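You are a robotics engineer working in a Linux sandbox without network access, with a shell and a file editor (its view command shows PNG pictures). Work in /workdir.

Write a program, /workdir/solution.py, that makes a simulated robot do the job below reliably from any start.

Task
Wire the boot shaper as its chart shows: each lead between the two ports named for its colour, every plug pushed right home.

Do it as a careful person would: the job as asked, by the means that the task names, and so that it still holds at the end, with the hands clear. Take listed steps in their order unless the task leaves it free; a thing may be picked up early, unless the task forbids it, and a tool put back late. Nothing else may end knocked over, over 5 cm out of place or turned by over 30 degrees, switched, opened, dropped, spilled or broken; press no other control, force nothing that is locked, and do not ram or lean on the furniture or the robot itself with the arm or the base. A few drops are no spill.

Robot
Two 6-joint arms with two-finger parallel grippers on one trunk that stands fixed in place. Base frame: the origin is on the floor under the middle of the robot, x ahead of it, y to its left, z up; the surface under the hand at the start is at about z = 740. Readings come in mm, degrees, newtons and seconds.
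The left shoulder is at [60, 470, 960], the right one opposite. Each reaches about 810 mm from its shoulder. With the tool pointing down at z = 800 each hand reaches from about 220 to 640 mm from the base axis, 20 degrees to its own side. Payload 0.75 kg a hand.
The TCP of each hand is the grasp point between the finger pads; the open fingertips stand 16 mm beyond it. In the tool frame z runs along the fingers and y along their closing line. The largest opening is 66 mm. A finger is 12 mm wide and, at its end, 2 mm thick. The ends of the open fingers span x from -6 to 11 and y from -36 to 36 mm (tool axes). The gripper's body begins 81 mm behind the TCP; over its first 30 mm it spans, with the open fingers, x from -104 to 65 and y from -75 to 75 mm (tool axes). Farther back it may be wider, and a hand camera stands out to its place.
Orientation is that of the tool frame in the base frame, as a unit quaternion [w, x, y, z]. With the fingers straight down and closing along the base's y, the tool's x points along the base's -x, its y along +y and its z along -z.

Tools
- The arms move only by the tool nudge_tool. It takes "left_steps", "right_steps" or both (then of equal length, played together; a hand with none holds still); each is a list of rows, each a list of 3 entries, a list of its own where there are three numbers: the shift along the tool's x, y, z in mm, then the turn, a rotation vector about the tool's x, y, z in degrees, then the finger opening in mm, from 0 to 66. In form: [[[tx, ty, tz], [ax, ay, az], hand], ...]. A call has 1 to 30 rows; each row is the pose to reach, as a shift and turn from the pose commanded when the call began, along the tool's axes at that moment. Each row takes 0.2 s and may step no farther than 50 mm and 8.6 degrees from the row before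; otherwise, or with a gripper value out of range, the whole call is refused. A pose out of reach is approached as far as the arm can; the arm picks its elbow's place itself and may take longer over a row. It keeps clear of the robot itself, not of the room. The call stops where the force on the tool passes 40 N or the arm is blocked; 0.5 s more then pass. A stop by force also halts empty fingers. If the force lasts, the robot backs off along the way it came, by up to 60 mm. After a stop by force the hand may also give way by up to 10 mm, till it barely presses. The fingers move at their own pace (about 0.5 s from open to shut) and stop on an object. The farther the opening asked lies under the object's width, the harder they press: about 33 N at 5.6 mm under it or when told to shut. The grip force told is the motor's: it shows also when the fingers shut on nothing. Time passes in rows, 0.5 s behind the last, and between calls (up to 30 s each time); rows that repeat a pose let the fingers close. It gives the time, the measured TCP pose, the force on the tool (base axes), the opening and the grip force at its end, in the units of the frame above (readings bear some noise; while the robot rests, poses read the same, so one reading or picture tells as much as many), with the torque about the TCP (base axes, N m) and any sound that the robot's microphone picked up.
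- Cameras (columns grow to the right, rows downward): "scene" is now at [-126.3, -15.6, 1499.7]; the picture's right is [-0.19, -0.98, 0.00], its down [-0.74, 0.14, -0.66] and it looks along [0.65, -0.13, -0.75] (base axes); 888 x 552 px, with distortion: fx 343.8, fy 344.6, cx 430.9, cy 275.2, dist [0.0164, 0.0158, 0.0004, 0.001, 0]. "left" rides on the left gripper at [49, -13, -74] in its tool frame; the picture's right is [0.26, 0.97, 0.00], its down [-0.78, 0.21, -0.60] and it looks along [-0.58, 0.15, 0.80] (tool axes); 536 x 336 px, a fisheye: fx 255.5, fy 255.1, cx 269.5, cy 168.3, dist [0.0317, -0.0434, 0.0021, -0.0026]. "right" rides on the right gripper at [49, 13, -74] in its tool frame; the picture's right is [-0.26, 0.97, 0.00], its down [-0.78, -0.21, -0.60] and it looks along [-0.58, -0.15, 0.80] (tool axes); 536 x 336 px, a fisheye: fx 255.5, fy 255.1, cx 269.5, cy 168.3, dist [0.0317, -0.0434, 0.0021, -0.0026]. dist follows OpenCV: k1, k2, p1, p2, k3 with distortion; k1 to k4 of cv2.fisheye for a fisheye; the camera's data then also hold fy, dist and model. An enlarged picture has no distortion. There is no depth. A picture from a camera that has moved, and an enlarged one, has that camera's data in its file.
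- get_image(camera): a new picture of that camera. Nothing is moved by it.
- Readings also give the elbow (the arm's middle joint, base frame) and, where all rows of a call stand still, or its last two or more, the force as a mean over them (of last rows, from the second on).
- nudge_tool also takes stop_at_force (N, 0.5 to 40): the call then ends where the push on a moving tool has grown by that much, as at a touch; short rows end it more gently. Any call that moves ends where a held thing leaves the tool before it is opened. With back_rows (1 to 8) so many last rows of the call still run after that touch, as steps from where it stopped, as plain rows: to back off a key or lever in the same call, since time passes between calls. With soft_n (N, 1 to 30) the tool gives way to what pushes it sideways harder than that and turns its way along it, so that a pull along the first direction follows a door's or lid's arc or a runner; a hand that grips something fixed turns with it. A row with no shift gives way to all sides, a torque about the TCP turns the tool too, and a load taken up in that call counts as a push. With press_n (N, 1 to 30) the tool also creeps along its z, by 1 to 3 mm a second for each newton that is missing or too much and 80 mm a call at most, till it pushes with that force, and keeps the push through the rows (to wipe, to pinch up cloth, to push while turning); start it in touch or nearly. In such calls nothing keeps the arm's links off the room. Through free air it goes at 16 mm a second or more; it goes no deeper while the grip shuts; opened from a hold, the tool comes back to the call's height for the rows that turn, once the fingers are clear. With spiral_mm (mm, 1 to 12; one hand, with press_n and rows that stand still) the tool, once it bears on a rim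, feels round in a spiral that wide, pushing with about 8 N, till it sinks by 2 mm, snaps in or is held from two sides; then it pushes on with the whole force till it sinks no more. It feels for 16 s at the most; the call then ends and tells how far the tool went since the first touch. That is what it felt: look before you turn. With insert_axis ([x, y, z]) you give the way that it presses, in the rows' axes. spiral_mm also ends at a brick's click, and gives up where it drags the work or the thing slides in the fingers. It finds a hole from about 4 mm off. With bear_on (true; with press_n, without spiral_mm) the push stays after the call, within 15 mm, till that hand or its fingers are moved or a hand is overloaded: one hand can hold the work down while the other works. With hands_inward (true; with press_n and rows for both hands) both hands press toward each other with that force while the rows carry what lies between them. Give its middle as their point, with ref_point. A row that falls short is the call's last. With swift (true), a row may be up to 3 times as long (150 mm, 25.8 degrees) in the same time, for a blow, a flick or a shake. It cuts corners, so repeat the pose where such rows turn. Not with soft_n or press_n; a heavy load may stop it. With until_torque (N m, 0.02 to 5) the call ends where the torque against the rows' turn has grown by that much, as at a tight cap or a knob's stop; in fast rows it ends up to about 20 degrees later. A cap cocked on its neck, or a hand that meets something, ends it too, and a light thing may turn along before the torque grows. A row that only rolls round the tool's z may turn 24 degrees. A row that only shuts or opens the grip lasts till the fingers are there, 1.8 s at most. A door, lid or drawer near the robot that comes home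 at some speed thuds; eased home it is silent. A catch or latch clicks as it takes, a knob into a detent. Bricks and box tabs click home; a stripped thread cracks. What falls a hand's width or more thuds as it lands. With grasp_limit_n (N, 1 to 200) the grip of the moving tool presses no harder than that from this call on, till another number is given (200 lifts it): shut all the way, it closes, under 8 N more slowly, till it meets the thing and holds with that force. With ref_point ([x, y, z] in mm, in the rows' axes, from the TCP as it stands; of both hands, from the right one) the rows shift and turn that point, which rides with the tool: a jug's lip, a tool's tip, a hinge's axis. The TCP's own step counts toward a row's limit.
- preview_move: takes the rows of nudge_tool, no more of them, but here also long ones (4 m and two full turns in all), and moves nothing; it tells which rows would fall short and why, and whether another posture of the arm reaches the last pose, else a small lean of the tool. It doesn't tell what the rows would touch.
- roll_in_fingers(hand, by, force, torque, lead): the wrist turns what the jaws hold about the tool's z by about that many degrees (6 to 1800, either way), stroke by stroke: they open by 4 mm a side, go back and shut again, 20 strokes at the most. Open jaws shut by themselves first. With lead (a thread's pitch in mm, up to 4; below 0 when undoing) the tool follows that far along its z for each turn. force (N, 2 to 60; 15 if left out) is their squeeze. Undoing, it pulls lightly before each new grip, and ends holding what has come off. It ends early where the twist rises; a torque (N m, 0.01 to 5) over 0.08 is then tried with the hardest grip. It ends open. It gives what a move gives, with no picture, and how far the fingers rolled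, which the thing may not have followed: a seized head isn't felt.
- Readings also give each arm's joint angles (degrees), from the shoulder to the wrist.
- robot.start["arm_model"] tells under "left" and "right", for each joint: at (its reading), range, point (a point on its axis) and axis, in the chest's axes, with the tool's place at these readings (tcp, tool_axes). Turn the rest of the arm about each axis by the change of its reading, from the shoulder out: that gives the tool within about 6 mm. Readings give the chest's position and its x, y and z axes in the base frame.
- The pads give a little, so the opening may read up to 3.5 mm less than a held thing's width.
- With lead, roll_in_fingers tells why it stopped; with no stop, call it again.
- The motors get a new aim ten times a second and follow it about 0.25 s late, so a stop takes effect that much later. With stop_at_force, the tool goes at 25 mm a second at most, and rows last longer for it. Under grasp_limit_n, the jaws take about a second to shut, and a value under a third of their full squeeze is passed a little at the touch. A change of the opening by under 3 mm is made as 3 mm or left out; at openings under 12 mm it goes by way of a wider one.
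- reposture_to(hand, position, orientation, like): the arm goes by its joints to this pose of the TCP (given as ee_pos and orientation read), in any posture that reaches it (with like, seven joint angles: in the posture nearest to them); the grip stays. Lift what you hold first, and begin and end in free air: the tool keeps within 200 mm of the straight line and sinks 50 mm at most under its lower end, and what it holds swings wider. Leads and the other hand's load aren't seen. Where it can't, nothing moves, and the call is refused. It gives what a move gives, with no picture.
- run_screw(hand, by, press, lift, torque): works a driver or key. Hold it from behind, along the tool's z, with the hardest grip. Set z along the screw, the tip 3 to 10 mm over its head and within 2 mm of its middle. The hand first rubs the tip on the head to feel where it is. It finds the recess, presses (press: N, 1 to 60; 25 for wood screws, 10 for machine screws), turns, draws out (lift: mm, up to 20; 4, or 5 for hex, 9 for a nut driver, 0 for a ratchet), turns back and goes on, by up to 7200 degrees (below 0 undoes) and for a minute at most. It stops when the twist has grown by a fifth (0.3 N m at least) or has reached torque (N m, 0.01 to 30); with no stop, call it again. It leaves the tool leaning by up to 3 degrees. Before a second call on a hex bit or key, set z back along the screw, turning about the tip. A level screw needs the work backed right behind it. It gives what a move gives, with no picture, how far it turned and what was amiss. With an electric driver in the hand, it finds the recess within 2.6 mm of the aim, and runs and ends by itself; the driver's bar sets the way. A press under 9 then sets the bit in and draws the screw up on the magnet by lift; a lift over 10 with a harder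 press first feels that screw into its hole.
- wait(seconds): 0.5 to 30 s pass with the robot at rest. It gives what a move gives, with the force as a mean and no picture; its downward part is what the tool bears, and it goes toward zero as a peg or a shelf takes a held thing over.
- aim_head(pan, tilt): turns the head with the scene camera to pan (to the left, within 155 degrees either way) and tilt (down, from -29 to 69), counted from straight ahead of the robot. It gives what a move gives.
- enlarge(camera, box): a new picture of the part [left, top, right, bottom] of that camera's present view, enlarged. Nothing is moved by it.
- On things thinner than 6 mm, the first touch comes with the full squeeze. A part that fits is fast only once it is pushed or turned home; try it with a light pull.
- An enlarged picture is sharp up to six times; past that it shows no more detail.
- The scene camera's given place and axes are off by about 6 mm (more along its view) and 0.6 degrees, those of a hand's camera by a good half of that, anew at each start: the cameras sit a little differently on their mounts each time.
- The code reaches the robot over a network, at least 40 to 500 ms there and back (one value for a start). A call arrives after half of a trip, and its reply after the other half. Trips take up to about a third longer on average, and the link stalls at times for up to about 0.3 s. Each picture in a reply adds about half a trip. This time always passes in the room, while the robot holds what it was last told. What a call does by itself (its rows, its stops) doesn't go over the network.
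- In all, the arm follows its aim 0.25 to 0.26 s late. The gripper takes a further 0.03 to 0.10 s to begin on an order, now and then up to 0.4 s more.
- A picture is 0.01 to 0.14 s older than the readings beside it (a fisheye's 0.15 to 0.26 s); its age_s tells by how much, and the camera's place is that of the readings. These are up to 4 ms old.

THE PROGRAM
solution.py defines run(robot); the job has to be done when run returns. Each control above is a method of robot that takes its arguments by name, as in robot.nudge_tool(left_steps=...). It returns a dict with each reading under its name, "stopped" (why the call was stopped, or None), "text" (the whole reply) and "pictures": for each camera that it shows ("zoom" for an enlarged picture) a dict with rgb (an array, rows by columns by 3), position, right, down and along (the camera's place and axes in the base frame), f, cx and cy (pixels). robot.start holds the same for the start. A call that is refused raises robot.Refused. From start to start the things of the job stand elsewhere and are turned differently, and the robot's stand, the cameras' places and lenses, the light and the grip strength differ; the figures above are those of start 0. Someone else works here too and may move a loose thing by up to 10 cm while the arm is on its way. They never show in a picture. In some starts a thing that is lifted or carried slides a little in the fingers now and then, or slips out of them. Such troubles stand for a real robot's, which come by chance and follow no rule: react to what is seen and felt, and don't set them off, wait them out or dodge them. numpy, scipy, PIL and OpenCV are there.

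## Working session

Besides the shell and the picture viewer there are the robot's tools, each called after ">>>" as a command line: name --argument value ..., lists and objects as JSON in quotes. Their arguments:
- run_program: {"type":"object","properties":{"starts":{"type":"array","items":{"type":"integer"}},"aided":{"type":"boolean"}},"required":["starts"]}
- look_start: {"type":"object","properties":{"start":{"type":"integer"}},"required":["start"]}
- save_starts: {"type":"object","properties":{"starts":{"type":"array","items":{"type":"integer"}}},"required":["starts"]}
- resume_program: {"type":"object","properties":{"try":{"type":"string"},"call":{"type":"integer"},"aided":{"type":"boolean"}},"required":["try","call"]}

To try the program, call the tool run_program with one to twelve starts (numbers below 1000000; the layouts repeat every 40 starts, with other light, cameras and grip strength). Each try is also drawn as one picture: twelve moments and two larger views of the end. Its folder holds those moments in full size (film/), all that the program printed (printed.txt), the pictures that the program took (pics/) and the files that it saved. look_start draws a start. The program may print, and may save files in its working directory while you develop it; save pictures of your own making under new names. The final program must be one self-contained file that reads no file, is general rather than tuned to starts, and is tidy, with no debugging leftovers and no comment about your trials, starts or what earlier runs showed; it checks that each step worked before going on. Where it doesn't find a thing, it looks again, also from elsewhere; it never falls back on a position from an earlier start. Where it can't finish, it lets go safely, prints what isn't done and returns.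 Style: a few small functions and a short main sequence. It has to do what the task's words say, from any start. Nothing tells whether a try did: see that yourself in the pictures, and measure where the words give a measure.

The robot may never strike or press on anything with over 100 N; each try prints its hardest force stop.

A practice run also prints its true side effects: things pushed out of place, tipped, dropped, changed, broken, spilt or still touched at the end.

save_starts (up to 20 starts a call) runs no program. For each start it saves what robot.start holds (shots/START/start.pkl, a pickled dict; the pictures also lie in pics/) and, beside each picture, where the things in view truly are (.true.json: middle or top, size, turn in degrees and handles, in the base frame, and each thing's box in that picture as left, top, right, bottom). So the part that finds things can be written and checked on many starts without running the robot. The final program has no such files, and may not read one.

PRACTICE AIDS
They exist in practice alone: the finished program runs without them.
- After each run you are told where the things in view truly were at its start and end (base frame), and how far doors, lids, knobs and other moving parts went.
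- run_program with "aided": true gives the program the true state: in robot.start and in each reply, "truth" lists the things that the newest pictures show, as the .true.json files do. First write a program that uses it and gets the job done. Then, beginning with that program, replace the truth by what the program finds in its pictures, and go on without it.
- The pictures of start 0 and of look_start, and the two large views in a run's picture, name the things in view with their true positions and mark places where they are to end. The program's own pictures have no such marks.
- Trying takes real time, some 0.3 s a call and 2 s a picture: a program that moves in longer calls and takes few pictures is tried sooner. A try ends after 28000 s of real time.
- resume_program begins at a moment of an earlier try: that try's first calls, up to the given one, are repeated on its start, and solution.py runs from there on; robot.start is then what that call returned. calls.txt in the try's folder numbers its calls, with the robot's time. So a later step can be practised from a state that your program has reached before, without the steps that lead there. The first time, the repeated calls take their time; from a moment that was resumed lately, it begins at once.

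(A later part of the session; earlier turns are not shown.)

```bash
cd /workdir && cat src/30* src/40*
```

```text
# ---------------------------------------------------------------- finding the rig, the plugs and the cables

WEIGHTS = np.array([2, 1, 1])


def match_rig(view, guess, spread, ports, samples=20000):
    """Searches round guess for the rig's pose that lays these ports on dark discs.

    Returns the pose and each disc's contrast. The search turns the rig about the first port.
    """
    grey = np.log(ndimage.gaussian_filter(view.rgb.mean(2), 0.7) + 8)
    middles = np.array([(*PORTS[name], DECK) for name in ports])
    rings = np.array([radius * heading(a) for radius in (8, 17) for a in range(0, 360, 60)])
    points = (middles[:, None] - middles[0] + rings).reshape(-1, 3)
    pivot, random = guess @ Pose(middles[0]), np.random.default_rng(0)
    states = random.normal(size=(samples, 6))
    for stir in (0.15, 0.08, 0.04, 0.02, 0.0):
        steps = states * spread
        uv = view.project(pivot(steps[:, None, :3] + points @ turn(steps[:, 3:]).transpose(0, 2, 1)))
        seen = ndimage.map_coordinates(grey, [uv[..., 1], uv[..., 0]], order=1, mode="nearest")
        inner, outer = np.moveaxis(np.sort(seen.reshape(len(states), -1, 2, 6)), 2, 0)
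        contrast = (outer[..., 1:4].mean(-1) - inner[..., 3:].mean(-1)) * (outer[..., 1] > inner[..., 4])
        contrast *= view.shows(uv).reshape(len(states), -1, 12).all(-1)
        best = np.argsort(0.02 * (states ** 2).sum(1) - np.tanh(2 * contrast).sum(1))[:100]
        found = moved(pivot, steps[best[0]]) @ Pose(-middles[0]), contrast[best[0]]
        states = np.vstack([states[best], np.repeat(states[best], 30, 0) + stir * random.normal(size=(3000, 6))])
    return found


def strength(rgb, colour):
    """How plainly each pixel has this colour, whatever the light."""
    top = rgb.max(-1) + 20
    return -0.6 * np.log(top) - np.ptp(rgb, axis=-1) / top if colour == "black" else tint(rgb, colour) / top


def plane(low, high, z):
    """A level grid of points, a millimetre apart, with x down its rows."""
    x, y = np.meshgrid(np.arange(low[0], high[0]), np.arange(low[1], high[1]), indexing="ij")
    return np.dstack([x, y, np.full(x.shape, z)])


def top_view(view, grid):
    return ndimage.gaussian_filter(view.sample(view.project(grid)), (1, 1, 0))


def spot_plugs(view, colour, grid):
    """Scores and poses of what looks like a plug of this colour lying in the grid's plane, the likeliest first."""
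    rgb = top_view(view, grid)
    paint, dark = strength(rgb, colour), strength(rgb, "black")
    paint = np.maximum(paint - np.median(paint), 0)
    core = cv2.erode(paint, cv2.getStructuringElement(cv2.MORPH_ELLIPSE, (8, 8)))
    core = ndimage.gaussian_filter(core - ndimage.grey_opening(core, 27), 2.5)
    peaks = np.argwhere((core == ndimage.maximum_filter(core, 15)) & (core > 0.06))
    shifts = np.array(list(product(range(-6, 7, 2), repeat=2)))
    turns = np.array([turn(UP * a)[:2, :2].T for a in range(0, 360, 6)])
    flank, spots = WIDTH[colour] / 2 + 7, []

    def probe(image, xs, ys):
        at = (peak + shifts)[:, None, None] + np.array(list(product(xs, ys)), float) @ turns
        return ndimage.map_coordinates(image, np.moveaxis(at, -1, 0), order=1, mode="nearest")

    for peak in peaks:
        body = probe(paint, (-10, -4, 4, 10), (-3.5, 0, 3.5))
        sides = [np.median(probe(paint, (-12, 0, 12), (s * flank,)), -1) for s in (-1, 1)]
        ground = (sides[0] + sides[1] + probe(paint, (21,), (-5, 5)).mean(-1)) / 3
        relief = probe(dark, (-18, -21), (0,)).mean(-1) - probe(dark, (18, 21), (-2, 2)).mean(-1)
        cable = probe(paint, (-29,), (-4, -2, 0, 2, 4)).max(-1) - probe(paint, (31,), (-4, -2, 0, 2, 4)).max(-1)
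        score = ((body.mean(-1) + body.min(-1)) / 2 - ground) * (1 + np.clip(relief, -0.3, 0.3) + cable)
        i, j = np.unravel_index(score.argmax(), score.shape)
        spots.append((score[i, j], Pose(grid[0, 0] + (*(peak + shifts[i]), 0), turn(UP * 6 * j))))
    spots.sort(key=lambda spot: -spot[0])
    return [(score, pose) for k, (score, pose) in enumerate(spots)
            if score > 0.15 and all(np.linalg.norm(pose.p - other.p) > (30 if score < 0.6 * better else 16) for better, other in spots[:k])]


def seek(view, shape, guesses, hiding, radius):
    """Slides the shape's outline at each guess over the picture; returns the poses that match, the best first."""
    rgb = cv2.pyrDown(view.rgb)
    clear = np.ones(rgb.shape[:2], np.float32)
    for part in hiding:
        cv2.fillConvexPoly(clear, (hull(view, part)[1] / 2).astype(np.int32), 0)
    fields = []
    for _, colour in shape:
        paint = strength(rgb, colour or "black")
        fall = -ndimage.gaussian_filter(paint, 1, (0, 1)) - 1j * ndimage.gaussian_filter(paint, 1, (1, 0))
        fall *= cv2.erode(clear, np.ones((5, 5))) / (np.abs(fall) + 0.02)
        fields.append(np.pad(fall if colour else fall ** 2, radius))
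    found = []
    for guess in guesses:
        points, normals, parts = outline(view, shape, guess)
        score = np.zeros((2 * radius + 1, 2 * radius + 1))
        for (u, v), normal, k in zip((view.project(guess(points)) / 2).astype(int), normals @ (1, -1j), parts):
            window = fields[k][v:v + 2 * radius + 1, u:u + 2 * radius + 1]
            score += (window * normal).real if shape[k][1] else 0.7 * (window * normal ** 2).real
        shift = 2 * (np.array(np.unravel_index(score.argmax(), score.shape))[::-1] - radius)
        depth = view.pose.inv(guess.p)[2]
        found.append((score.max(), guess.shifted(view.pose.R[:, :2] @ (shift * depth / view.f))))
    return [pose for _, pose in sorted(found, key=lambda match: -match[0])]


def likeness(view, colour, pose, hiding=()):
    """How well the body and the strain relief stand out from their ground, and how plainly the cable leaves at the back."""
    points, normals, parts = outline(view, plug_shape(colour), pose, hiding)
    step = 1.2 * view.f[0] / np.linalg.norm(pose.p - view.pose.p)
    if (parts == 0).sum() < 20:
        return np.zeros(3)
    rgb = view.sample(view.project(pose(points))[:, None] + step * np.array([[-1], [1]]) * normals[:, None])
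    body, relief = (np.tanh(np.maximum(-np.diff(strength(rgb, name))[parts == k], 0) / 0.12).sum() / max((parts == k).sum(), 1)
                    for k, name in ((0, colour), (2, "black")))
    probes = np.array([(19, 0, 1), (21, 0, 1), (23, 0, 1), *((32, y, 0) for y in range(-4, 5, 2))])
    ends = view.sample(view.project(pose([probes * (-1, 1, 1), probes])))
    back, front = strength(ends[:, :3], "black").mean(1) + strength(ends[:, 3:], colour).max(1)
    return np.array([body, relief, np.tanh((back - front) / 0.5)])


def sight(view, colour, guess, hiding=(), depths=(0,), radius=14):
    """The pose of a lying plug that the picture shows round about guess, and its likeness."""
    shape, ray = plug_shape(colour), unit(guess.p - view.pose.p)
    guesses = [guess.shifted(depth * ray) @ Pose(R=about(2, yaw)) for depth in depths for yaw in range(-18, 19, 6)]
    starts = seek(view, shape, guesses, hiding, radius)
    if len(depths) > 1:
        fits = [fit(view, shape, start, (3, 2, 4, 2, 4, 4), hiding) for start in starts[:3]]
    else:
        fits = [(start, np.zeros(3)) for start in starts]
    rated = [(pose, likeness(view, colour, pose, hiding), shares) for pose, shares in fits]
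    return max(rated, key=lambda found: (found[1] + found[2]) @ WEIGHTS)[:2]


def cable_maps(rgb, bare):
    """For each colour, a top view in which the stretches of its cable are numbered. Black counts on the bare bench only."""
    paints = np.array([strength(rgb, colour) for colour in CHART])
    paints = np.maximum(paints - np.median(paints, (1, 2), keepdims=True), 0)
    maps = {}
    for colour, paint in zip(CHART, paints):
        ridge = paint - ndimage.grey_opening(paint, 11)
        cable = (ridge > 0.11) & (paint == paints.max(0)) & (paint > 0.55 * ndimage.maximum_filter(paints.max(0), 7))
        stretches = ndimage.label(cable & bare if colour == "black" else cable, np.ones((3, 3)))[0]
        maps[colour] = np.where(np.bincount(stretches.ravel())[stretches] > (350 if colour == "black" else 60), stretches, 0)
    return maps


def lies_over(upper, lower):
    """Whether one cable runs through a break in the other."""
    broken = ndimage.maximum_filter(lower, 19) > ndimage.minimum_filter(np.where(lower, lower, lower.max()), 19)
    return (broken & (upper > 0)).sum() > 25


def cable_poses(points):
    """Poses along the fairly straight parts of a cable, which is given as points."""
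    poses = []
    for point in points[::7]:
        near = points[np.linalg.norm(points - point, axis=1) < 12]
        if len(near) > 40 and all(np.linalg.norm(point - pose.p) > 10 for pose in poses):
            variances, ways = np.linalg.eigh(np.cov(near.T))
            if variances[2] > 9 * variances[1]:
                poses.append(Pose(near.mean(0), axes(ways[:, 2], UP)))
    return poses


# ---------------------------------------------------------------- the arms

SHOULDERS = {"left": np.array([60.0, 470.0, 960.0]), "right": np.array([60.0, -470.0, 960.0])}
UPPER_ARM, FOREARM, HAND_LENGTH = np.array([59.55, 0.0, 300.0]), 300.0, 199.8
JOINT_RANGES = np.array([(-170, 170), (-95, 66), (25, 160), (-168, 168), (14, 118), (-168, 168)])
JOINT_PLAY = np.array([0.14, 1.1, 0.35, 0.12, 0.2, 0.12])
JOINT_STIFFNESS = np.array([3.0, 3.3, 6.5, 1.3, 2.2, 1.0])  # N m to a degree


def about(axis, degrees):
    c, s, R = np.cos(np.radians(degrees)), np.sin(np.radians(degrees)), np.eye(3)
    i, j = (axis + 1) % 3, (axis + 2) % 3
    R[i, i], R[i, j], R[j, i], R[j, j] = c, -s, s, c
    return R


def forward(hand, q):
    upper = about(2, q[0]) @ about(1, q[1])
    fore = upper @ about(1, q[2] - 90)
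    R = fore @ about(0, q[3]) @ about(1, q[4]) @ about(0, q[5]) @ about(1, 90)
    return Pose(SHOULDERS[hand] + upper @ UPPER_ARM + FOREARM * fore[:, 0] + HAND_LENGTH * R[:, 2], R)


def inverse(hand, pose):
    """Joint angles for a tool pose, elbow up and wrist bent one way; None out of reach."""
    x, y, z = pose.p - HAND_LENGTH * pose.R[:, 2] - SHOULDERS[hand]
    out, upper = np.hypot(x, y), np.linalg.norm(UPPER_ARM)
    span = np.hypot(out, z)
    cosine = (upper ** 2 + span ** 2 - FOREARM ** 2) / (2 * upper * span)
    if abs(cosine) > 1:
        return None
    lean = np.arctan2(out, z) - np.arccos(cosine)
    waist, shoulder, fore = np.degrees([np.arctan2(y, x), lean - np.arctan2(UPPER_ARM[0], UPPER_ARM[2]),
                                        np.arctan2(out - upper * np.sin(lean), z - upper * np.cos(lean))])
    M = (about(2, waist) @ about(1, fore - 90)).T @ pose.R @ about(1, -90)
    wrist = np.degrees([np.arctan2(M[1, 0], -M[2, 0]), np.arccos(np.clip(M[0, 0], -1, 1)), np.arctan2(M[0, 1], M[0, 2])])
    return np.r_[waist, shoulder, fore - shoulder, wrist]


def between(a, b, t):
    return Pose(a.p + t * (b.p - a.p), a.R @ turn(t * turn_vector(a.R.T @ b.R)))


def rows_between(hand, a, b, step):
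    """Joint angles from a to b, so close that the tool goes at most step mm and 8 degrees each time."""
    for count in range(1, 400):
        rows = np.linspace(a, b, count + 1)
        poses = (forward(hand, q) for q in rows)
        if all(np.linalg.norm(n.p - m.p) < step and np.trace(m.R.T @ n.R) > 2.981 for m, n in pairwise(poses)):
            break
    return list(rows[1:])


def levers(hand, q):
    """How far the TCP goes for a degree of each joint."""
    return np.array([forward(hand, q + 0.01 * e).p - forward(hand, q).p for e in np.eye(6)]) * 100


def reach(hand, q, point):
    """These joint angles with the wrist's kept and the others changed to bring the TCP to the point."""
    for _ in range(4):
        J = levers(hand, q)[:3]
        q = q + np.r_[np.linalg.solve(J @ J.T + 0.3 * np.eye(3), J @ (point - forward(hand, q).p)), 0, 0, 0]
        q = np.clip(q, *JOINT_RANGES.T)
    return q


def route_over(hand, a, b, height):
    """Joint angles that lift the TCP to this height, take it straight across as the wrist turns, and lower it."""
    start, end = forward(hand, a).p, forward(hand, b).p
    knots = np.array([(*start, 0), (*start[:2], max(start[2], height), 0), (*end[:2], max(end[2], height), 1), (*end, 1)])
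    scale = np.r_[np.full(3, 1 / 25), np.abs(b - a).max() / 6]
    rows = [row for m, n in pairwise(knots) for row in np.linspace(m, n, int(np.linalg.norm((n - m) * scale) + 1.99))[1:]]
    return [reach(hand, a + row[3] * (b - a), row[:3]) for row in rows[:-1]] + [b]


class Trouble(Exception):
    """A step did not work."""


class Arm:
    """One arm. Its joints sag and trail their commands, so each move leads them by what was last seen of that."""

    def __init__(self, robot, hand):
        self.robot, self.hand, self.snapped = robot, hand, False
        self.read(robot.start)
        self.aim, self.opening = self.joints, self.gap
        self.sag, self.camera_error = np.zeros(6), np.zeros(3)

    def read(self, reply):
        w, x, y, z = reply[self.hand + "_orientation"]
        self.pose = Pose(reply[self.hand + "_ee_pos"], Rotation.from_quat([x, y, z, w]).as_matrix())
        self.joints = inverse(self.hand, self.pose)
        self.gap = reply[self.hand + "_finger_gap"]
        self.snapped |= "snap" in reply["text"]
        self.reply = reply

    def solve(self, pose):
        joints = inverse(self.hand, pose)
        if joints is None:
            raise Trouble(f"out of the {self.hand} arm's reach")
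        return joints

    def command(self, aims, step=40.0, **options):
        """Plays joint commands in rows of at most step mm. False if a call was stopped."""
        rows = [row for a, b in zip([self.aim, *aims], aims) for row in rows_between(self.hand, a, b, step)]
        rows += rows[-1:] * 2
        for first in range(0, len(rows), 30):
            origin = forward(self.hand, self.aim).inv
            poses = [origin @ forward(self.hand, q) for q in rows[first:first + 30]]
            steps = [[pose.p.tolist(), turn_vector(pose.R).tolist(), float(self.opening)] for pose in poses]
            self.read(self.robot.nudge_tool(**{self.hand + "_steps": steps}, **options))
            if self.reply["stopped"]:
                self.aim = self.joints
                if "row's line" in self.reply["text"] and len(aims) > 1:
                    a, b = (forward(self.hand, q).p for q in aims[-2:])
                    self.aim = aims[-2] + (aims[-1] - aims[-2]) * ((self.pose.p - a) @ (b - a)) / ((b - a) @ (b - a))
                return False
            self.aim = rows[first:first + 30][-1]
        return True

    def follow(self, route, step=40.0, free=True, **options):
        """Moves through these joint angles. In free air it must get there; otherwise it may end at a touch."""
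        aims, play = [], np.clip(self.aim - self.joints - self.sag, -1.5 * JOINT_PLAY - 0.1, 1.5 * JOINT_PLAY + 0.1)
        for last, q in pairwise([self.joints, *route]):
            moving = np.abs(q - last) > 0.06
            play = np.where(moving, np.sign(q - last) * JOINT_PLAY, play)
            aims.append(q + self.sag + play)
        through = self.command(aims, step, **options)
        if free:
            if not through or np.linalg.norm(self.pose.p - forward(self.hand, route[-1]).p) > 35:
                raise Trouble(f"the {self.hand} arm was held up: {self.reply['stopped']}")
            self.sag = np.clip(self.sag + 0.7 * moving * (route[-1] - self.joints), -2.5, 2.5)

    def glide(self, goal, step=20.0, **options):
        """Moves the tool straight to goal."""
        count = int(np.linalg.norm(goal.p - self.pose.p) / step) + 1
        self.follow([self.solve(between(self.pose, goal, t)) for t in np.linspace(0, 1, count + 1)[1:]], **options)

    def touch_down(self, pose):
        """Lowers the tool through this pose until it meets the bench; a stop well above it is tried once more."""
        for _ in range(2):
            self.glide(pose.shifted(-20 * UP), step=5, free=False, stop_at_force=7)
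            if self.pose.p[2] < pose.p[2] + 5:
                break
        self.command([self.joints + self.sag])

    def push(self, pose, force):
        """Bears for a second on what is at this pose, leading each joint by what it yields to its share of the force."""
        rest = self.solve(pose)
        torques = np.degrees(levers(self.hand, rest) @ force) / 1000
        lead = torques / JOINT_STIFFNESS + JOINT_PLAY * np.tanh(3 * torques)
        self.command([rest + self.sag + lead] * 5 + [rest + self.sag], step=15.0)

    def settle(self, pose):
        """Commands the pose outright, which is close by, so that the command is known again."""
        like = self.reply[self.hand + "_joint angles"]
        orientation = np.roll(Rotation.from_matrix(pose.R).as_quat(), 1).tolist()
        self.read(self.robot.reposture_to(hand=self.hand, position=pose.p.tolist(), orientation=orientation, like=like))
        self.aim = self.solve(pose)

    def grip(self, opening):
        self.opening = opening
        self.command([self.aim])

    def look(self, box=(150, 0, 390, 260)):
        """This part of the hand camera's view, enlarged; without a box, all of it."""
        reply = self.robot.enlarge(camera=self.hand, box=list(box)) if box else self.robot.get_image(camera=self.hand)
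        self.snapped |= "snap" in reply["text"]
        view = View(reply["pictures"]["zoom" if box else self.hand])
        view.pose = view.pose.shifted(-self.pose.R @ self.camera_error)
        return view

    def fingers(self):
        return [self.pose(part) for part, _ in finger_shape(self.gap, 50.0)]

    def calibrate(self):
        """Finds how the camera sits, from where it shows the open fingertips."""
        view, shape = self.look((70, 0, 470, 250)), finger_shape(self.gap)
        tries = [fit(view, shape, self.pose @ Pose(shift), (3, 3, 3, 0.3, 0.3, 0.3), keep=lambda points: points[:, 2] > -12)
                 for shift in (np.zeros(3), *4 * np.eye(3), *-4 * np.eye(3))]
        self.camera_error = self.pose.inv(max(tries, key=lambda found: found[1].sum())[0].p)
```

```bash
cd /workdir && cat src/50* src/60*
```

```text
# ---------------------------------------------------------------- what is known of the bench

AHEAD = Pose((540, 50, BENCH))


def hand_points(opening):
    """Points all over the hand, in the tool's frame, and the extra room that each should have."""
    fingers = [(3 + sx * (5 + 0.35 * d), sy * (opening / 2 + y), 16 - d) for d in (0, 10, 22, 36, 50, 70)
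               for y in (0, 3 + min(0.45 * d, 20)) for sx in (-1, 1) for sy in (-1, 1)]
    rail, mount = ((-24, 24), (-76, 76), (-100, -74)), ((-112, -20), (-23, 23), (-135, -92))
    camera, wrist = ((42, 66), (-26, 26), (-96, -70)), ((-32, 32), (-32, 32), (-210, -100))
    body = [point for block in (rail, mount, camera, wrist)
            for point in product(*(np.linspace(a, b, (b - a) // 33 + 2) for a, b in block))]
    return np.array(fingers + body), np.r_[np.zeros(len(fingers)), np.full(len(body), 5.0)]


def parking(hand):
    return Pose((300, np.sign(SHOULDERS[hand][1]) * 440, 1040), axes((-1, 0, 0), -UP))


def ray_gap(view, a, b):
    """How far point b lies from the line of sight to point a."""
    return np.linalg.norm(np.cross(unit(a - view.pose.p), b - view.pose.p))


def at_height(view, points, z):
    """Where the lines of sight to these points have this height."""
    return points + (view.pose.p - points) * (z - points[..., 2:]) / (view.pose.p[2] - points[..., 2:])


class Cell:
    """The arms, the rig, the ports whose plugs are home, and the plugs and cables last seen lying about."""

    def __init__(self, robot):
        self.robot = robot
        self.arms = {hand: Arm(robot, hand) for hand in HANDS}
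        self.rig, self.wide, self.view = AHEAD, None, None
        self.home, self.loose, self.cables = set(), {}, {}
        self.tries, self.misses, self.failures = dict.fromkeys(CHART, 0), [], []

    def port(self, name):
        return self.rig @ Pose((*PORTS[name], DECK))

    def open_ports(self, colour):
        return [name for name in CHART[colour] if name not in self.home]

    def anchor(self, colour):
        """Where the lead is already fast, or None."""
        return next((self.port(name).p for name in CHART[colour] if name in self.home), None)

    def room(self, points):
        """How far each point stays off the rig, the plugs in it and the robot's platform."""
        posts = [(x - 8, x + 8, y - 8, y + 8, DECK + 55) for name, (x, y) in PORTS.items() if name in self.home]
        boxes = np.array([((x0, y0, -99), (x1, y1, top)) for x0, x1, y0, y1, top in SOLIDS + posts])
        platform = np.maximum(points[..., 0] - PLATFORM_EDGE, points[..., 2] - PLATFORM_TOP)
        return np.minimum(clearance(self.rig.inv(points), boxes), platform)

    def bench(self, z):
        """A grid over the part of the bench where the leads can be."""
        x, y = self.rig.p[:2].round()
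        return plane((max(PLATFORM_EDGE - 30, x - 330), y - 540), (x + 110, y + 540), z)

    def travel(self, arm, goal, load=None):
        """Takes the tool to goal over the obstacles; with a load, whose far end is this point, as low as it can."""
        points = np.vstack([hand_points(arm.opening)[0], np.zeros(3) if load is None else load])

        def cost(height):
            rooms = np.array([self.room(forward(arm.hand, q)(points)).min() for q in routes[height]])
            return 3 * (np.maximum(25 - rooms, 0) ** 2).sum() + height

        heights = range(920 if load is None else 840, 1030, 25)
        routes = {height: route_over(arm.hand, arm.joints, arm.solve(goal), height) for height in heights}
        arm.follow(routes[min(routes, key=cost)], step=45.0)

    def park(self, arm):
        pose = parking(arm.hand)
        if np.linalg.norm(arm.pose.p - pose.p) > 30:
            sag = arm.sag
            self.travel(arm, pose)
            arm.settle(pose)
            arm.sag = sag

    def enlarge(self, low, high):
        """The head camera's view between these corners."""
        box = np.r_[np.maximum(low, 0), np.minimum(high, self.wide.rgb.shape[1::-1])].astype(int).tolist()
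        return View(self.robot.enlarge(camera="scene", box=box)["pictures"]["zoom"])

    def find_rig(self):
        for pan, tilt in ((0, 55), (-12, 48), (12, 48)):
            self.robot.aim_head(pan=pan, tilt=tilt)
            self.wide = View(self.robot.get_image(camera="scene")["pictures"]["scene"])
            names = sorted(PORTS, key=lambda name: name != "START")
            self.rig, contrasts = match_rig(self.wide, AHEAD, (60, 100, 0, 0, 0, 3), names)
            if (contrasts > 0.2).sum() >= 7:
                return
        raise Trouble("the boot shaper was not found")

    def survey(self):
        """Looks over the bench from the head, with the arms out of the way."""
        for arm in self.arms.values():
            self.park(arm)
        corners = self.wide.project([(x, self.rig.p[1] + y, BENCH) for x in (PLATFORM_EDGE, self.rig.p[0] + 110) for y in (-560, 560)])
        first, self.view = self.view is None, self.enlarge(corners.min(0), corners.max(0))
        if first:
            self.rig = match_rig(self.view, self.rig, (4, 4, 0, 0, 0, 1), list(PORTS))[0]
        self.loose = {colour: self.candidates(self.view, colour)[:len(self.open_ports(colour))] for colour in CHART}
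        self.cables = self.trace(self.view, self.bench(BENCH + 2))

    def trace(self, view, grid):
        """The maps of the cables over this grid."""
        coarse = grid[::4, ::4]
        bare = np.minimum(self.room(coarse), self.room(at_height(view, coarse, BENCH + 35))) > 10
        return cable_maps(top_view(view, grid), bare.repeat(4, 0).repeat(4, 1)[:grid.shape[0], :grid.shape[1]])

    def candidates(self, view, colour):
        """What looks like a loose plug of this colour in a picture of the bench, the likeliest first."""
        if not self.open_ports(colour):
            return []
        fixed = [(self.port(name)((0, 0, z)), 18) for name in self.home for z in (5, 20, 35)]
        fixed += [(self.port(name).p, 16) for name in PORTS if colour == "black"] + [(self.rig(BUTTON), 26)]
        found = []
        for score, pose in spot_plugs(view, colour, self.bench(BENCH + WIDTH[colour] / 2)):
            on_deck = Pose(at_height(view, pose.p, pose.p[2] + DECK), pose.R)
            if self.room(on_deck.p - 12 * UP) < -2 and on_deck.p[0] > PLATFORM_EDGE:
                pose = on_deck
            if self.room(pose.p) > -4 and all(ray_gap(view, pose.p, point) > radius for point, radius in fixed):
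                misses = sum(name == colour and np.linalg.norm(pose.p - point) < 20 for name, point in self.misses)
                found.append((score * 0.6 ** misses, pose))
        return [pose for score, pose in sorted(found, key=lambda spot: -spot[0]) if score > 0.25]

    def confirm(self, colour, view=None):
        """Keeps those candidates that prove to be plugs, in the given picture or else in close-ups from the head."""
        plugs = []
        for guess in self.candidates(view or self.view, colour)[:5]:
            middle = self.wide.project(guess.p)
            close = view or self.enlarge(middle - (74, 46), middle + (74, 46))
            pose, rating = max((sight(close, colour, guess @ Pose(R=about(2, yaw))) for yaw in (0, 180)),
                               key=lambda found: found[1] @ WEIGHTS)
            if rating[0] > 0.72 and rating @ WEIGHTS > 2.7 and all(np.linalg.norm(pose.p - plug.p) > 12 for plug in plugs):
                plugs.append(Pose(at_height(close, pose.p, guess.p[2]), pose.R))
            if len(plugs) == len(self.open_ports(colour)):
                break
        self.loose[colour] = plugs

    def search(self, colour):
        """Looks with the hands' cameras where the platform and the switch hide the bench from the head."""
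        side = np.sign(sum(PORTS[name][1] for name in CHART[colour]) or 1)
        for y in side * np.array([400, 200, -200, -400]):
            arm = self.arms["left" if y > 0 else "right"]
            self.travel(arm, Pose((300, y, 930), axes((0, np.sign(y), 0), -UP)))
            self.confirm(colour, arm.look((90, 0, 450, 230)))
            if abs(y) < 300:
                self.park(arm)
            if self.loose[colour]:
                break


# ---------------------------------------------------------------- planning

SLACK = 255.0
BACK = 90.0
TILTS = (72, 55, 90)
PIVOT, LIMIT = 35.0, 600.0
PAD = np.array([3.0, 0.0, 9.5])


def cheapest(options):
    return min(options, key=lambda option: option[0], default=(np.inf, None))


class Grasp:
    """A way to take a lying plug: the angle from its pin to the fingers, the hand's yaw about it and its roll."""

    def __init__(self, colour, tilt=55, yaw=0, roll=0):
        self.colour, self.tilt, self.turned = colour, tilt, 180 * (abs(yaw) > 90)
        self.insertable = tilt == 55 and not self.turned and abs(roll) < 20
        width, skew = WIDTH[colour], np.radians(abs(abs(yaw) - self.turned))
        self.opening = width / np.cos(skew) + 12 * np.tan(skew) + 14
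        R = about(2, yaw) @ about(0, roll) @ about(1, tilt - 90) @ about(0, 180)
        tips = np.array(list(product((-2, 8), (-width / 2 - 3, width / 2 + 3), (16,)))) @ R.T
        self.tool = Pose((*-(R @ PAD)[:2], -width / 2 - tips[:, 2].min()), R)
        self.points, self.margins = hand_points(self.opening)
        self.cost = 50 * skew + 1.5 * abs(roll)

    def held(self):
        """The plug's pose in the tool's frame once the fingers have squared it."""
        return Grasp(self.colour, self.tilt, self.turned).tool.inv


@cache
def all_grasps(colour):
    ways = product(TILTS, (0, 180), (0, -15, 15, -30, 30), (0, -15, 15, -30, 30))
    return sorted((Grasp(colour, tilt, (turned + yaw + 180) % 360 - 180, roll) for tilt, turned, yaw, roll in ways), key=lambda g: g.cost)


def strain(hand, tool, back=BACK):
    """The cost of the postures at this tool pose and on the way in along the fingers; infinite out of range."""
    postures = [inverse(hand, tool @ Pose((0, 0, -d))) for d in (0, back)]
    if any(q is None for q in postures) or np.abs(postures[0] - postures[1]).max() > 70:
        return np.inf
    spare = min(np.min([q - JOINT_RANGES[:, 0], JOINT_RANGES[:, 1] - q]) for q in postures)
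    return np.inf if spare < 2 else 2 * max(14 - spare, 0)


def grasp_cost(cell, hand, target, grasp):
    """How awkward this grasp is on a plug, or a piece of cable, that lies so; infinite where it cannot be done."""
    tool = target @ grasp.tool
    cost = strain(hand, tool)
    if cost == np.inf:
        return cost
    points = tool(grasp.points)
    room = (cell.room(np.array([points, points - 40 * tool.R[:, 2]])) - grasp.margins).min()
    if room < 1 or (points[:, 2] - 2 * grasp.margins).min() < BENCH - 9:
        return np.inf
    others = [other((x, 0, 0)) for plugs in cell.loose.values() for other in plugs for x in (-8, 8)
              if np.linalg.norm(other.p - target.p) > 8]
    crowding = max(14 - np.linalg.norm(points[:, None] - others, axis=2).min(), 0) if others else 0
    failures = sum(np.linalg.norm(tool.p - failed.p) < 25 and np.trace(tool.R.T @ failed.R) > 2.9 for failed in cell.failures)
    return cost + grasp.cost + 4 * max(12 - room, 0) + 6 * crowding + 70 * failures


def upright(disc, azimuth, gap=0.0):
    """A plug's pose over a port, its upper face toward a hand that points this way; at gap 0 it is home."""
    return Pose(disc((0, 0, HALF_BODY + gap)), axes(-disc.R[:, 2], -heading(azimuth)))


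def stance(cell, hand, port, held):
    """The cost and azimuth of the best way for this hand to put a plug, held so, into the port."""
    (points, margins), best = hand_points(28.0), (np.inf, None)
    for azimuth in range(-130, 131, 5):
        tool = upright(cell.port(port), azimuth) @ held.inv
        cost = strain(hand, tool, 110.0)
        if cost < np.inf:
            clear = (cell.room(tool(points)) - margins)[points[:, 2] < -10].min()
            cost += 3 * max(70 - inverse(hand, tool)[2], 0) + 3 * max(10 - clear, 0) + abs(azimuth) / 5
            best = cheapest([best, (cost if clear > -3 else np.inf, azimuth)])
    return best


def distance(a, b):
    """On the level."""
    return np.hypot(*(a - b)[:2])


def trailing(cell, plug, point):
    """Where a loose plug comes to lie when its mate is carried to the point, and the cost of that."""
    way = (plug.p - point) * (1, 1, 0)
    drag = max(np.linalg.norm(way) - SLACK, 0)
    end = Pose(plug.p - drag * unit(way), axes(way, UP))
    snags = drag > 0 and cell.room(np.linspace(plug.p, end.p, 8)[1:]).min() < 10
    return end, 0.15 * drag + 70 * snags + 0.2 * max(200 - np.linalg.norm(way), 0)


Move = namedtuple("Move", "hand target grasp place port")


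class Plan:
    """Weighs what to do next with a lead.

    In a move, a hand takes a plug or the cable, and goes to a place on the bench, to a port, or by the one to the other.
    """

    def __init__(self, cell, colour):
        self.cell, self.colour, self.ports, self.anchor = cell, colour, cell.open_ports(colour), cell.anchor(colour)
        self.square = {(tilt, turned): Grasp(colour, tilt, turned) for tilt, turned in product(TILTS, (0, 180))}
        stances = {(hand, port): stance(cell, hand, port, Grasp(colour).held())[0] for hand in HANDS for port in self.ports}
        self.stances = {key: cost for key, cost in stances.items() if cost < np.inf}

    def takes(self, target):
        """The cost, hand and grasp of the cheapest workable grasp of each kind."""
        kinds = {}
        for grasp, hand in product(all_grasps(self.colour), HANDS):
            kind = hand, grasp.tilt, grasp.turned, grasp.insertable
            best = kinds.get(kind, (np.inf,))
            if grasp.cost < best[0]:
                kinds[kind] = cheapest([best, (grasp_cost(self.cell, hand, target, grasp), hand, grasp)])
        return [take for take in kinds.values() if take[0] < np.inf]

    def onward(self, hand, mate):
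        """The cost and name of the best port for a plug in this hand, with what that does to the mate."""
        ways = []
        for port in self.ports:
            cost = self.stances.get((hand, port), np.inf)
            if mate:
                end, drag = trailing(self.cell, mate, self.cell.port(port).p)
                cost += drag + 1.5 * max(40 - self.cell.room(end.p), 0)
            ways.append((cost, port))
        return cheapest(ways)

    def free_points(self, room):
        """Points of the bench that have this much room and that the lead can reach."""
        grid = self.cell.bench(BENCH + WIDTH[self.colour] / 2)[:-170:22, ::30].reshape(-1, 3)
        grid = grid[(self.cell.room(grid) > room) & (grid[:, 0] > max(PLATFORM_EDGE + 80, self.cell.rig.p[0] - 280))]
        return [point for point in grid if self.anchor is None or distance(point, self.anchor) < SLACK]

    def places(self, plug, mate):
        """The cost of bringing the plug to each free point, its pose there in line with its cable, and the mate's."""
        others = [other.p for plugs in self.cell.loose.values() for other in plugs if other is not plug]
        for point in self.free_points(45):
            end, cost = trailing(self.cell, mate or plug @ Pose((-240, 0, 0)), point)
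            tail = end.p if self.anchor is None else self.anchor
            cost = cost if self.anchor is None else 0.2 * max(200 - distance(point, tail), 0)
            cost += 0.08 * distance(point, plug.p) + 0.5 * max(80 - self.cell.room(point), 0)
            cost += sum(1.5 * max(70 - distance(point, other), 0) for other in others)
            yield cost, Pose(point, axes((point - tail) * (1, 1, 0), UP)), mate and end

    def pivot(self, hand, grasp, places):
        """The cost and pose of the best place to change from this grasp to the one for a port."""
        best, grasps = (LIMIT, None), (self.square[grasp.tilt, 0], self.square[55, 0])
        for (cost, place, _), yaw in product(places, range(-105, 106, 15)):
            cost += 0.3 * abs(yaw) + (0 if self.anchor is None else max(distance(place.p, self.anchor) + 0.6 * abs(yaw) - SLACK, 0))
            if cost < best[0]:
                laid = place @ Pose(R=about(2, yaw))
                best = cheapest([best, (cost + max(grasp_cost(self.cell, hand, laid, way) for way in grasps), laid)])
        return best

    def readiness(self, place, mate):
        """The cost of going on from a plug laid here, which its cable may swing either way."""
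        costs = np.full(3, 200 + 0.3 * min(abs(place.p[1] - self.cell.port(port).p[1]) for port in self.ports))
        for hand in {hand for hand, _ in self.stances}:
            takes = [min(grasp_cost(self.cell, hand, place @ Pose(R=about(2, yaw)), self.square[tilt, 0]) + PIVOT * (tilt > 55)
                         for tilt in (55, 90)) for yaw in (-30, 0, 30)]
            costs = np.minimum(costs, self.onward(hand, mate)[0] + np.array(takes))
        return costs.mean()

    def insertion(self, plug, mate, takes, places):
        """The best move that ends with this plug in a port."""
        best = (LIMIT, None)
        for take, hand, grasp in takes:
            (cost, port), place = self.onward(hand, mate), None
            if not grasp.turned and take + cost < best[0]:
                if not grasp.insertable:
                    extra, place = self.pivot(hand, grasp, places)
                    cost += PIVOT + extra
                best = cheapest([best, (take + cost, Move(hand, plug, grasp, place, port))])
        return best

    def relocation(self, plug, takes, places, limit):
        """The best move, under this cost, that lays the plug where it is easier to take."""
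        best = (limit, None)
        for cost, place, mate in places:
            if cost + min(take[0] for take in takes) < best[0] and distance(place.p, plug.p) > 50:
                cost += self.readiness(place, mate)
                for (take, hand, grasp), yaw in product(takes, (0, -25, 25, -50, 50)):
                    total, laid = cost + take + 0.5 * abs(yaw), place @ Pose(R=about(2, yaw))
                    if total < best[0]:
                        total += grasp_cost(self.cell, hand, laid, self.square[grasp.tilt, grasp.turned])
                        best = cheapest([best, (total, Move(hand, plug, grasp, laid, None))])
        return best

    def plug_move(self):
        """The best move of one of the loose plugs, or None."""
        plugs, best, toll = self.cell.loose[self.colour], (LIMIT, None), 90 + 15 * self.cell.tries[self.colour]
        for plug in plugs:
            mate, takes = next((other for other in plugs if other is not plug), None), self.takes(plug)
            if takes:
                places = sorted(self.places(plug, mate), key=lambda place: place[0])
                best = cheapest([best, self.insertion(plug, mate, takes, places)])
                cost, move = self.relocation(plug, takes, places, best[0] - toll)
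                best = (cost + toll, move) if move else best
        return best[1]

    def tug(self):
        """A move that takes the cable near an end that is hidden or hemmed in, and draws that end into the open; or None."""
        cell, best = self.cell, (np.inf, None)
        points = cell.bench(BENCH + WIDTH[self.colour] / 2)[cell.cables[self.colour] > 0]
        if not len(points):
            return None
        if cell.loose[self.colour]:
            end = cell.loose[self.colour][cell.tries[self.colour] % len(cell.loose[self.colour])].p
        else:
            end = points[cell.room(points).argmin() if self.anchor is None else np.linalg.norm(points - self.anchor, axis=1).argmax()]
        shifts = sorted((point - end for point in self.free_points(70) if distance(point, end) > 70), key=np.linalg.norm)[:12]
        for piece in sorted(cable_poses(points), key=lambda piece: distance(piece.p, end)):
            far = 0.6 * abs(distance(piece.p, end) - 50)
            for (take, hand, grasp), shift in product(self.takes(piece) if far < best[0] else (), shifts):
                laid, cost = piece.shifted(shift * (1, 1, 0)), far + take + 0.3 * np.linalg.norm(shift) + (90 - grasp.tilt)
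                if cost < best[0] and (self.anchor is None or distance(laid.p, self.anchor) < max(distance(piece.p, self.anchor), 190)):
                    best = cheapest([best, (cost + grasp_cost(cell, hand, laid, grasp), Move(hand, piece, grasp, laid, None))])
        return best[1]
```

```bash
cd /workdir && cat src/70* src/90* dev/log.py build.sh dev/x6.py dev/only.py dev/sum.py dev/seg.sh
```

```text
# ---------------------------------------------------------------- handling a plug

PUSHES = [(force, (0, 0)) for force in (12, 18, 22, 25, 28, 31)] + [(31, sway) for sway in ((5, 0), (-5, 0), (0, 5), (0, -5))]


def sight(arm, colour, guess):
    """The lying plug's pose as the hand's camera shows it round about guess; None if it is not there."""
    view, shape = arm.look(), plug_shape(colour)
    guesses = [guess.shifted(depth * unit(guess.p - view.pose.p)) @ Pose(R=about(2, yaw)) for depth in (-8, 0, 8) for yaw in range(-18, 19, 6)]
    fits = [fit(view, shape, start, (3, 2, 4, 2, 4, 4), arm.fingers()) for start in seek(view, shape, guesses, arm.fingers())[:3]]
    pose, shares = max(fits, key=lambda found: found[1] @ (2, 1, 1))
    return pose if shares @ (2, 1, 1) > 2.2 else None


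def in_hand(arm, view, colour, held, spread):
    """The held plug's pose in the tool's frame."""
    pose, _ = fit(view, plug_shape(colour), arm.pose @ held, spread, arm.fingers())
    return arm.pose.inv @ pose


def pick(cell, arm, plug, grasp):
    """Takes the plug, closing in on it under the hand's camera; returns its pose in the tool's frame."""
    colour, seen, arm.opening = grasp.colour, plug, grasp.opening
    cell.failures.append(plug @ grasp.tool)
    cell.travel(arm, plug @ grasp.tool @ Pose((0, 0, -BACK)))
    for back in (25, 4):
        seen = sight(arm, colour, seen)
        if seen is None:
            cell.misses.append((colour, plug.p))
            raise Trouble("the plug is not where it was seen")
        if np.linalg.norm((seen.p - plug.p)[:2]) > 40 or angle(seen.R[:, 0], plug.R[:, 0]) > 30:
            raise Trouble("the plug has moved")
        tool = level(seen) @ grasp.tool
        arm.glide((tool @ Pose((0, 0, -back))).shifted(6 * UP), step=15)
    arm.glide(tool, step=5, free=False)
    arm.push(tool, -4 * UP)
    arm.relax()
    arm.grip(0)
    if abs(arm.gap - (WIDTH[colour] - 1)) > 1.8:
        raise Trouble(f"the fingers closed to {arm.gap} mm")
    cell.failures.pop()
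    arm.glide(arm.pose @ Pose((0, 0, -20)).shifted(arm.pose.R.T @ UP * 25))
    return in_hand(arm, arm.look(), colour, grasp.held(), (3, 0.7, 2, 1, 4, 1))


def let_go(arm, colour):
    """Opens the fingers and draws them off along their length."""
    arm.grip(WIDTH[colour] + 13)
    arm.glide(arm.pose @ Pose((0, 0, -55)), step=12, free=False)


def lay_down(cell, arm, colour, held, place):
    tool = place @ held.inv
    cell.travel(arm, tool.shifted(45 * UP), load=held((HALF_BODY + PIN[colour], 0, 0)))
    arm.glide(tool.shifted(22 * UP))
    arm.glide(tool.shifted(-14 * UP), step=5, free=False, stop_at_force=7)
    let_go(arm, colour)


def find_port(cell, arm, view, port):
    """The port's disc in the hand's picture, told from its neighbours by their pattern."""
    names = [port] + [name for name in PORTS if name != port and name not in cell.standing]
    rig, contrasts = match_rig(view, cell.rig, (12, 12, 10, 1.5, 1.5, 2), names)
    return rig @ Pose((*PORTS[port], DECK))


def sight_disc(arm, view, colour, held, guess, spread):
    hiding = arm.fingers() + [(arm.pose @ held)(part) for part, _ in plug_shape(colour)]
    disc, shares = fit(view, DISC, guess, (spread, spread, spread, 2.5, 2.5, 0.1), hiding)
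    if shares[0] < 0.4:
        raise Trouble("the port is not to be seen")
    return disc


def face_gap(arm, held, disc):
    return disc.inv(arm.pose(held.p))[2] - HALF_BODY


def push_home(arm, held, disc, azimuth):
    """Pushes the plug down its hole, harder and harder and at last with a wiggle. True if it is heard to snap home."""
    for force, sway in PUSHES:
        pose = upright(disc, azimuth, face_gap(arm, held, disc) - 1) @ held.inv
        arm.push(pose, np.r_[sway, 0] - force * disc.R[:, 2])
        if "snap" in arm.reply["text"]:
            break
    snapped = "snap" in arm.reply["text"]
    arm.relax()
    return snapped


def insert(cell, arm, colour, held, port):
    """Brings the pin over the port under the hand's camera, feels it into the hole and pushes it home."""
    azimuth, tip = stance(cell, arm.hand, port, held)[1], (HALF_BODY + PIN[colour], 0, 0)
    if azimuth is None:
        raise Trouble("it lies askew in the fingers")
    cell.travel(arm, upright(cell.port(port), azimuth) @ held.inv @ Pose((0, 25, -110)), load=held(tip))
    if arm.gap < WIDTH[colour] - 3:
        raise Trouble("it slipped out of the fingers")
    view = arm.look((110, 0, 430, 260))
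    held = in_hand(arm, view, colour, held, (2, 0.7, 2, 1, 4, 1))
    disc = sight_disc(arm, view, colour, held, find_port(cell, arm, view, port), 4)
    for height, back in ((14, 10), (4, 0), (3, 0), (3, 0)):
        arm.glide((upright(disc, azimuth, PIN[colour] + height) @ held.inv).shifted(-back * heading(azimuth)), step=20 if back else 5)
        view = arm.look()
        held = in_hand(arm, view, colour, held, (1.2, 0.7, 1.2, 1, 2.5, 1))
        disc = sight_disc(arm, view, colour, held, disc, 3)
        if np.linalg.norm(disc.inv(arm.pose(held(tip)))[:2]) < 1.8:
            break
    arm.command([arm.aim], press_n=8, spiral_mm=4, insert_axis=held.R[:, 0].tolist())
    arm.aim, snapped = arm.joints, "snap" in arm.reply["text"]
    if face_gap(arm, held, disc) > PIN[colour] - 4:
        raise Trouble("the pin did not find the hole")
    for _ in range(2):
        if not snapped:
            snapped = push_home(arm, held, disc, azimuth)
            held = in_hand(arm, arm.look(), colour, held, (2, 0.7, 2, 1, 4, 1))
    cell.standing[port] = colour
    if snapped:
        cell.home.add(port)
    let_go(arm, colour)


# ---------------------------------------------------------------- the job

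def move_plug(cell, colour):
    """Looks over the bench and takes one of the lead's loose plugs a step on."""
    cell.survey()
    if not cell.loose[colour]:
        cell.search(colour)
    hand, plug, grasp, goal = Plan(cell, colour).best()
    arm = cell.arms[hand]
    try:
        held = pick(cell, arm, plug, grasp)
        if isinstance(goal, str):
            insert(cell, arm, colour, held, goal)
        else:
            lay_down(cell, arm, colour, held, goal)
    except Trouble:
        if arm.opening == 0 and arm.gap > 8 and arm.pose.p[2] > plug.p[2] + 25:
            lay_down(cell, arm, colour, grasp.held(), plug)
        else:
            let_go(arm, colour)
        raise


def wire(cell, colour, attempts=6):
    for _ in range(attempts):
        if cell.open_ports(colour):
            try:
                move_plug(cell, colour)
            except (Trouble, cell.robot.Refused) as trouble:
                print(f"{colour} lead: {trouble}")


def run(robot):
    cell = Cell(robot)
    for arm in cell.arms.values():
        cell.park(arm)
        arm.calibrate()
    cell.find_rig()
    for colour in ("red", "green", "blue", "yellow", "black"):
        wire(cell, colour)
    for arm in cell.arms.values():
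        cell.park(arm)
    for colour, ports in CHART.items():
        for port in ports:
            if port not in cell.home:
                print(f"Not done: the {colour} lead is not home in {port}.")


# ================= dev logging (monkeypatches; not part of the final program)
import pickle, time as _time, traceback
np.set_printoptions(precision=1,suppress=True,linewidth=250)
_L=open('log.txt','w',buffering=1); _S={'n':0,'t':0,'truth':None,'fits':[],'col':'red'}
def log(*a): print(f"{_S['t']:6.1f}",*a,file=_L)
def _f(p):
    if p is None: return 'None'
    return f"({p.p[0]:.0f},{p.p[1]:.0f},{p.p[2]:.0f} y{np.degrees(np.arctan2(p.R[1,0],p.R[0,0])):.0f} p{np.degrees(np.arcsin(p.R[2,0])):.0f})"
def _tr(col):
    return ' '.join(f"{np.array(x['centre']).astype(int).tolist()}t{x.get('tilt')}" for x in (_S['truth'] or []) if x['name']==col+' plug')
class _Spy:
    def __init__(s,r): s._r=r
    def __getattr__(s,k):
        v=getattr(s._r,k)
        if k in('start','Refused') or not callable(v): return v
        def call(**kw):
            r=v(**kw); _S['t']=r.get('t',_S['t'])
            if r.get('pictures') and 'truth' in r: _S['truth']=r['truth']
            ex=[l for l in r['text'].split('\n') if not l.startswith(('t:','left_','right_','chest','head','left joints','right joints','stops so far'))]
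            if ex and k not in('enlarge','get_image'): log('     !',' | '.join(ex).replace('; the commanded pose now lies on the row\'s line, as far along as the tool got','').replace('it sank and bears again, or is held from two sides','sank').replace('tool went since the first touch','went').replace('the force on the tool','F').replace('; the commanded pose is now the measured one','').replace('(the readings are from after the stop)','')[:260])
            return r
        return call
def _save(view,tag,items):
    _S['n']+=1; name=f"v{_S['n']:03d}_{_S['col']}_{tag}"
    im=(255*(view.rgb[...,::-1]/255)**.7).astype(np.uint8).copy()
    for shape,pose,hid,col in items:
        for q in view.project(pose(outline(view,shape,pose,hid)[0]))[::2]: cv2.circle(im,(int(q[0]*16),int(q[1]*16)),14,col,-1,cv2.LINE_AA,4)
    cv2.imwrite(name+'.jpg',im)
    d=dict(view.__dict__); d['pose']=(view.pose.p,view.pose.R); d['rgb']=cv2.imencode('.png',view.rgb.astype(np.uint8))[1]
    pickle.dump((d,[(g.p,g.R,sp,h,r.p,r.R,sh) for _,g,sp,h,r,sh in _S['fits']]),open(name+'.vw','wb'))
    return name[:4]
_fit=fit
def fit(view,shape,guess,spread,hiding=(),**k):
    r=_fit(view,shape,guess,spread,hiding,**k); _S['view']=view; _S['fits'].append((shape,guess,spread,hiding,r[0],r[1])); return r
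def _wrap(owner,name,after=None,before=None):
    f=owner[name] if isinstance(owner,dict) else getattr(owner,name)
    def g(*a,**k):
        if before: before(*a,**k)
        r=f(*a,**k)
        if after: after(r,*a,**k)
        return r
    if isinstance(owner,dict): owner[name]=g
    else: setattr(owner,name,g)
_G=globals(); _clear=lambda *a,**k:_S['fits'].clear()
def _a_sight(r,arm,colour,guess,*a,**k):
    sh,g,sp,h,p,s=max(_S['fits'],key=lambda f:f[5]@(2,1,1))
    log('   sight',_save(_S['view'],'sight',[(sh,p,h,(255,255,0) if r else (0,0,255))]),_f(p),'d',p.p-guess.p,np.round(s*100).astype(int))
_wrap(_G,'sight',_a_sight,_clear)
def _a_inhand(r,arm,view,colour,held,spread):
    sh,g,sp,h,p,s=_S['fits'][-1]; d=Grasp(colour).held().inv@r
    _S['held']=(sh,p,h,(255,255,0)); log('   held',_save(view,'held',[_S['held']]),d.p,turn_vector(d.R),np.round(s*100).astype(int),'gap',arm.gap)
_wrap(_G,'in_hand',_a_inhand,_clear)
_sd=sight_disc
def sight_disc(arm,view,colour,held,guess,spread):
    _S['fits'].clear()
    try: return _sd(arm,view,colour,held,guess,spread)
    finally:
        sh,g,sp,h,p,s=_S['fits'][-1]; _S['disc']=p; P=arm.pose@held
        log('   disc',_save(view,'disc',[(sh,p,h,(0,0,255)),_S['held']]),p.p,'d',p.p-guess.p,np.round(s*100).astype(int),'tip',_S['disc'].inv(P([14+PIN[colour],0,0])),'lean',-(p.inv@P).R[:2,0]*57.3,'n',p.R[:2,2]*57.3)
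def _a_push(r,arm,pose,force):
    e=arm.pose.p-pose.p
    if np.linalg.norm(force)>8: log('    push',np.round(force).astype(int),'err',e,'rot',turn_vector(arm.pose.R@pose.R.T),'F',arm.reply[arm.hand+'_contact_force'],'gap %.1f'%face_gap(arm,_S['h'],_S['disc']))
    else: log('    touch',arm.pose.p,'err',e)
_wrap(Arm,'push',_a_push)
def _b_home(arm,held,disc,az):
    _S['h']=held; P=disc.inv@arm.pose@held; log('  HOME az',az,'face',P([14,0,0]),'lean',-P.R[:2,0]*57.3,'q',arm.joints.astype(int),_tr(_S['col']))
_wrap(_G,'push_home',None,_b_home)
_wrap(_G,'find_port',lambda r,cell,arm,view,port:log('   port',port,'off',r.p-cell.port(port).p))
_wrap(Arm,'calibrate',lambda r,a:log('calib',a.hand,a.camera_error,_save(_S['view'],'cal',[(finger_shape(a.gap),a.pose@Pose(a.camera_error),(),(255,255,0))]),np.round(max(f[5].sum() for f in _S['fits']),2)),_clear)
def _a_follow(r,a,route,*x,**k):
    g=forward(a.hand,route[-1]); e=a.pose.p-g.p
    if np.linalg.norm(e)>(6 if len(route)<8 else 12) or 'stop_at_force' in k: log('     move',len(route),a.pose.p,'err',e,'rot',turn_vector(a.pose.R@g.R.T),'sag',a.sag,'' if k.get('free',True) else 'touch')
_wrap(Arm,'follow',_a_follow)
_wrap(Arm,'grip',lambda r,a,o:log('     grip',round(o),'->',a.gap,a.pose.p))
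def _a_survey(r,c):
    _S['fits'].clear(); n=_save(c.view,'scene',[(plug_shape(k),p,(),(255,0,255)) for k in c.loose for p in c.loose[k]])
    log('SURVEY',n,_S['col'],' '.join(_f(p) for p in c.loose[_S['col']]),'| true',_tr(_S['col']))
_wrap(Cell,'survey',_a_survey)
def _a_best(r,P):
    h,p,g,goal=r; log('PLAN',h,_f(p),f"t{g.tilt}/{g.turned} c{g.cost:.0f} ->",goal if isinstance(goal,str) else _f(goal))
_wrap(Plan,'best',_a_best)
_wrap(_G,'insert',lambda r,cell,arm,col,held,port:log('INSERTED',port,port in cell.home,'true',_tr(col)))
_mp=move_plug
def move_plug(cell,colour):
    _S['col']=colour
    for a in cell.arms.values(): cell.park(a)
    st={k:v for k,v in cell.__dict__.items() if k in('standing','home','frame','misses')}
    pickle.dump((st,(cell.rig.p,cell.rig.R),{h:(a.sag,a.camera_error,a.opening) for h,a in cell.arms.items()}),open(f"state_{_S['t']:.1f}.pkl",'wb'))
    try: _mp(cell,colour)
    except Exception as e:
        log('TROUBLE',repr(e)[:200])
        if not isinstance(e,Trouble): log(traceback.format_exc())
        raise
_run=run
def run(robot):
    t0=_time.time(); _run(_Spy(robot)); log('END real',int(_time.time()-t0))
#!/bin/bash
# ./build.sh        -> clean solution.py ;  ./build.sh log [extra files] -> with dev logging
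cd /workdir
if [ "$1" = log ]; then shift; cat src/*.py dev/log.py "$@" > solution.py; else cat src/*.py > solution.py; fi
python -c "import ast;ast.parse(open('solution.py').read())" && wc -l solution.py

def jac(h,q):
    P=forward(h,q); return np.array([np.r_[(forward(h,q+1e-3*e).p-P.p)/1000/np.radians(1e-3),turn_vector(forward(h,q+1e-3*e).R@P.R.T)/1e-3] for e in np.eye(6)])
def run(robot):
    np.set_printoptions(precision=2)
    robot=_Spy(robot); a=Arm(robot,'left'); a.opening=0; a.sag=np.array([0,-1.4,-.2,0,0,0]); q0=a.joints; p0=a.pose
    col='red' if a.gap>12.5 else 'black'; K=np.array([3,5.3,7.5,2.5,2.5,1.])
    J=jac('left',q0); log('J',J[:,2]); 
    for F in (5,10,15,20,25,30,35,40,45):
        tau=-F*J[:,2]; aim=q0+a.sag+tau/K+JOINT_PLAY*np.tanh(tau*3)
        ok=a.command([aim]); r=a.reply; robot.get_image(camera='left')
        log(F,'dp',a.pose.p-p0.p,'rot',turn_vector(a.pose.R@p0.R.T),'lag',aim-a.joints-a.sag,'tau',-J@np.r_[r['left_contact_force'],r['left_moment']],'F',r['left_contact_force'],_tr(col).split('t')[:2])
        if not ok or 'snap' in r['text']: break
    print(open('log.txt').read())

_wire=wire
def wire(cell,colour,attempts=3):
    if colour in ('red','black'): _wire(cell,colour,attempts)
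import sys,re
for d in sys.argv[1:]:
    print('==',d); cur=''
    for l in open(d+'/log.txt'):
        l=l.strip(); m=re.match(r'([\d.]+)\s+(\S+) ?(.*)',l)
        if not m: continue
        t,k,r=m.groups()
        if k=='SURVEY':
            if cur: print(cur)
            p=r.split(); cur=f"{float(t):.0f} {p[0]} {p[1][:3]}"; sv=re.sub(r' p-?0','',r.split('|')[0].split(' ',2)[2])
        elif k=='PLAN': cur+=' '+re.sub(r',74\d|,75\d| p-?0','',r).replace('left','L').replace('right','R').replace(' FORM','F')
        elif k=='INSERTED': cur+=' OK' if 'True' in r else ' NOT HOME'
        elif k=='TROUBLE': cur+=' !! '+r[9:-2][:50]
        elif k=='!' and 'passed its limit' in r: cur+=' [40N]'
        elif k=='END': cur+='\n'+l
    print(cur)
#!/bin/bash
# seg.sh run t0 t1 [grep]
awk -v a=$2 -v b=$3 '$1>=a && $1<=b' runs/$1/log.txt | sed 's/  */ /g; s/\[ /[/g; s/ \]/]/g; s/\. / /g; s/\.\]/]/g' | grep -E "${4:-.}" | cut -c1-190
```

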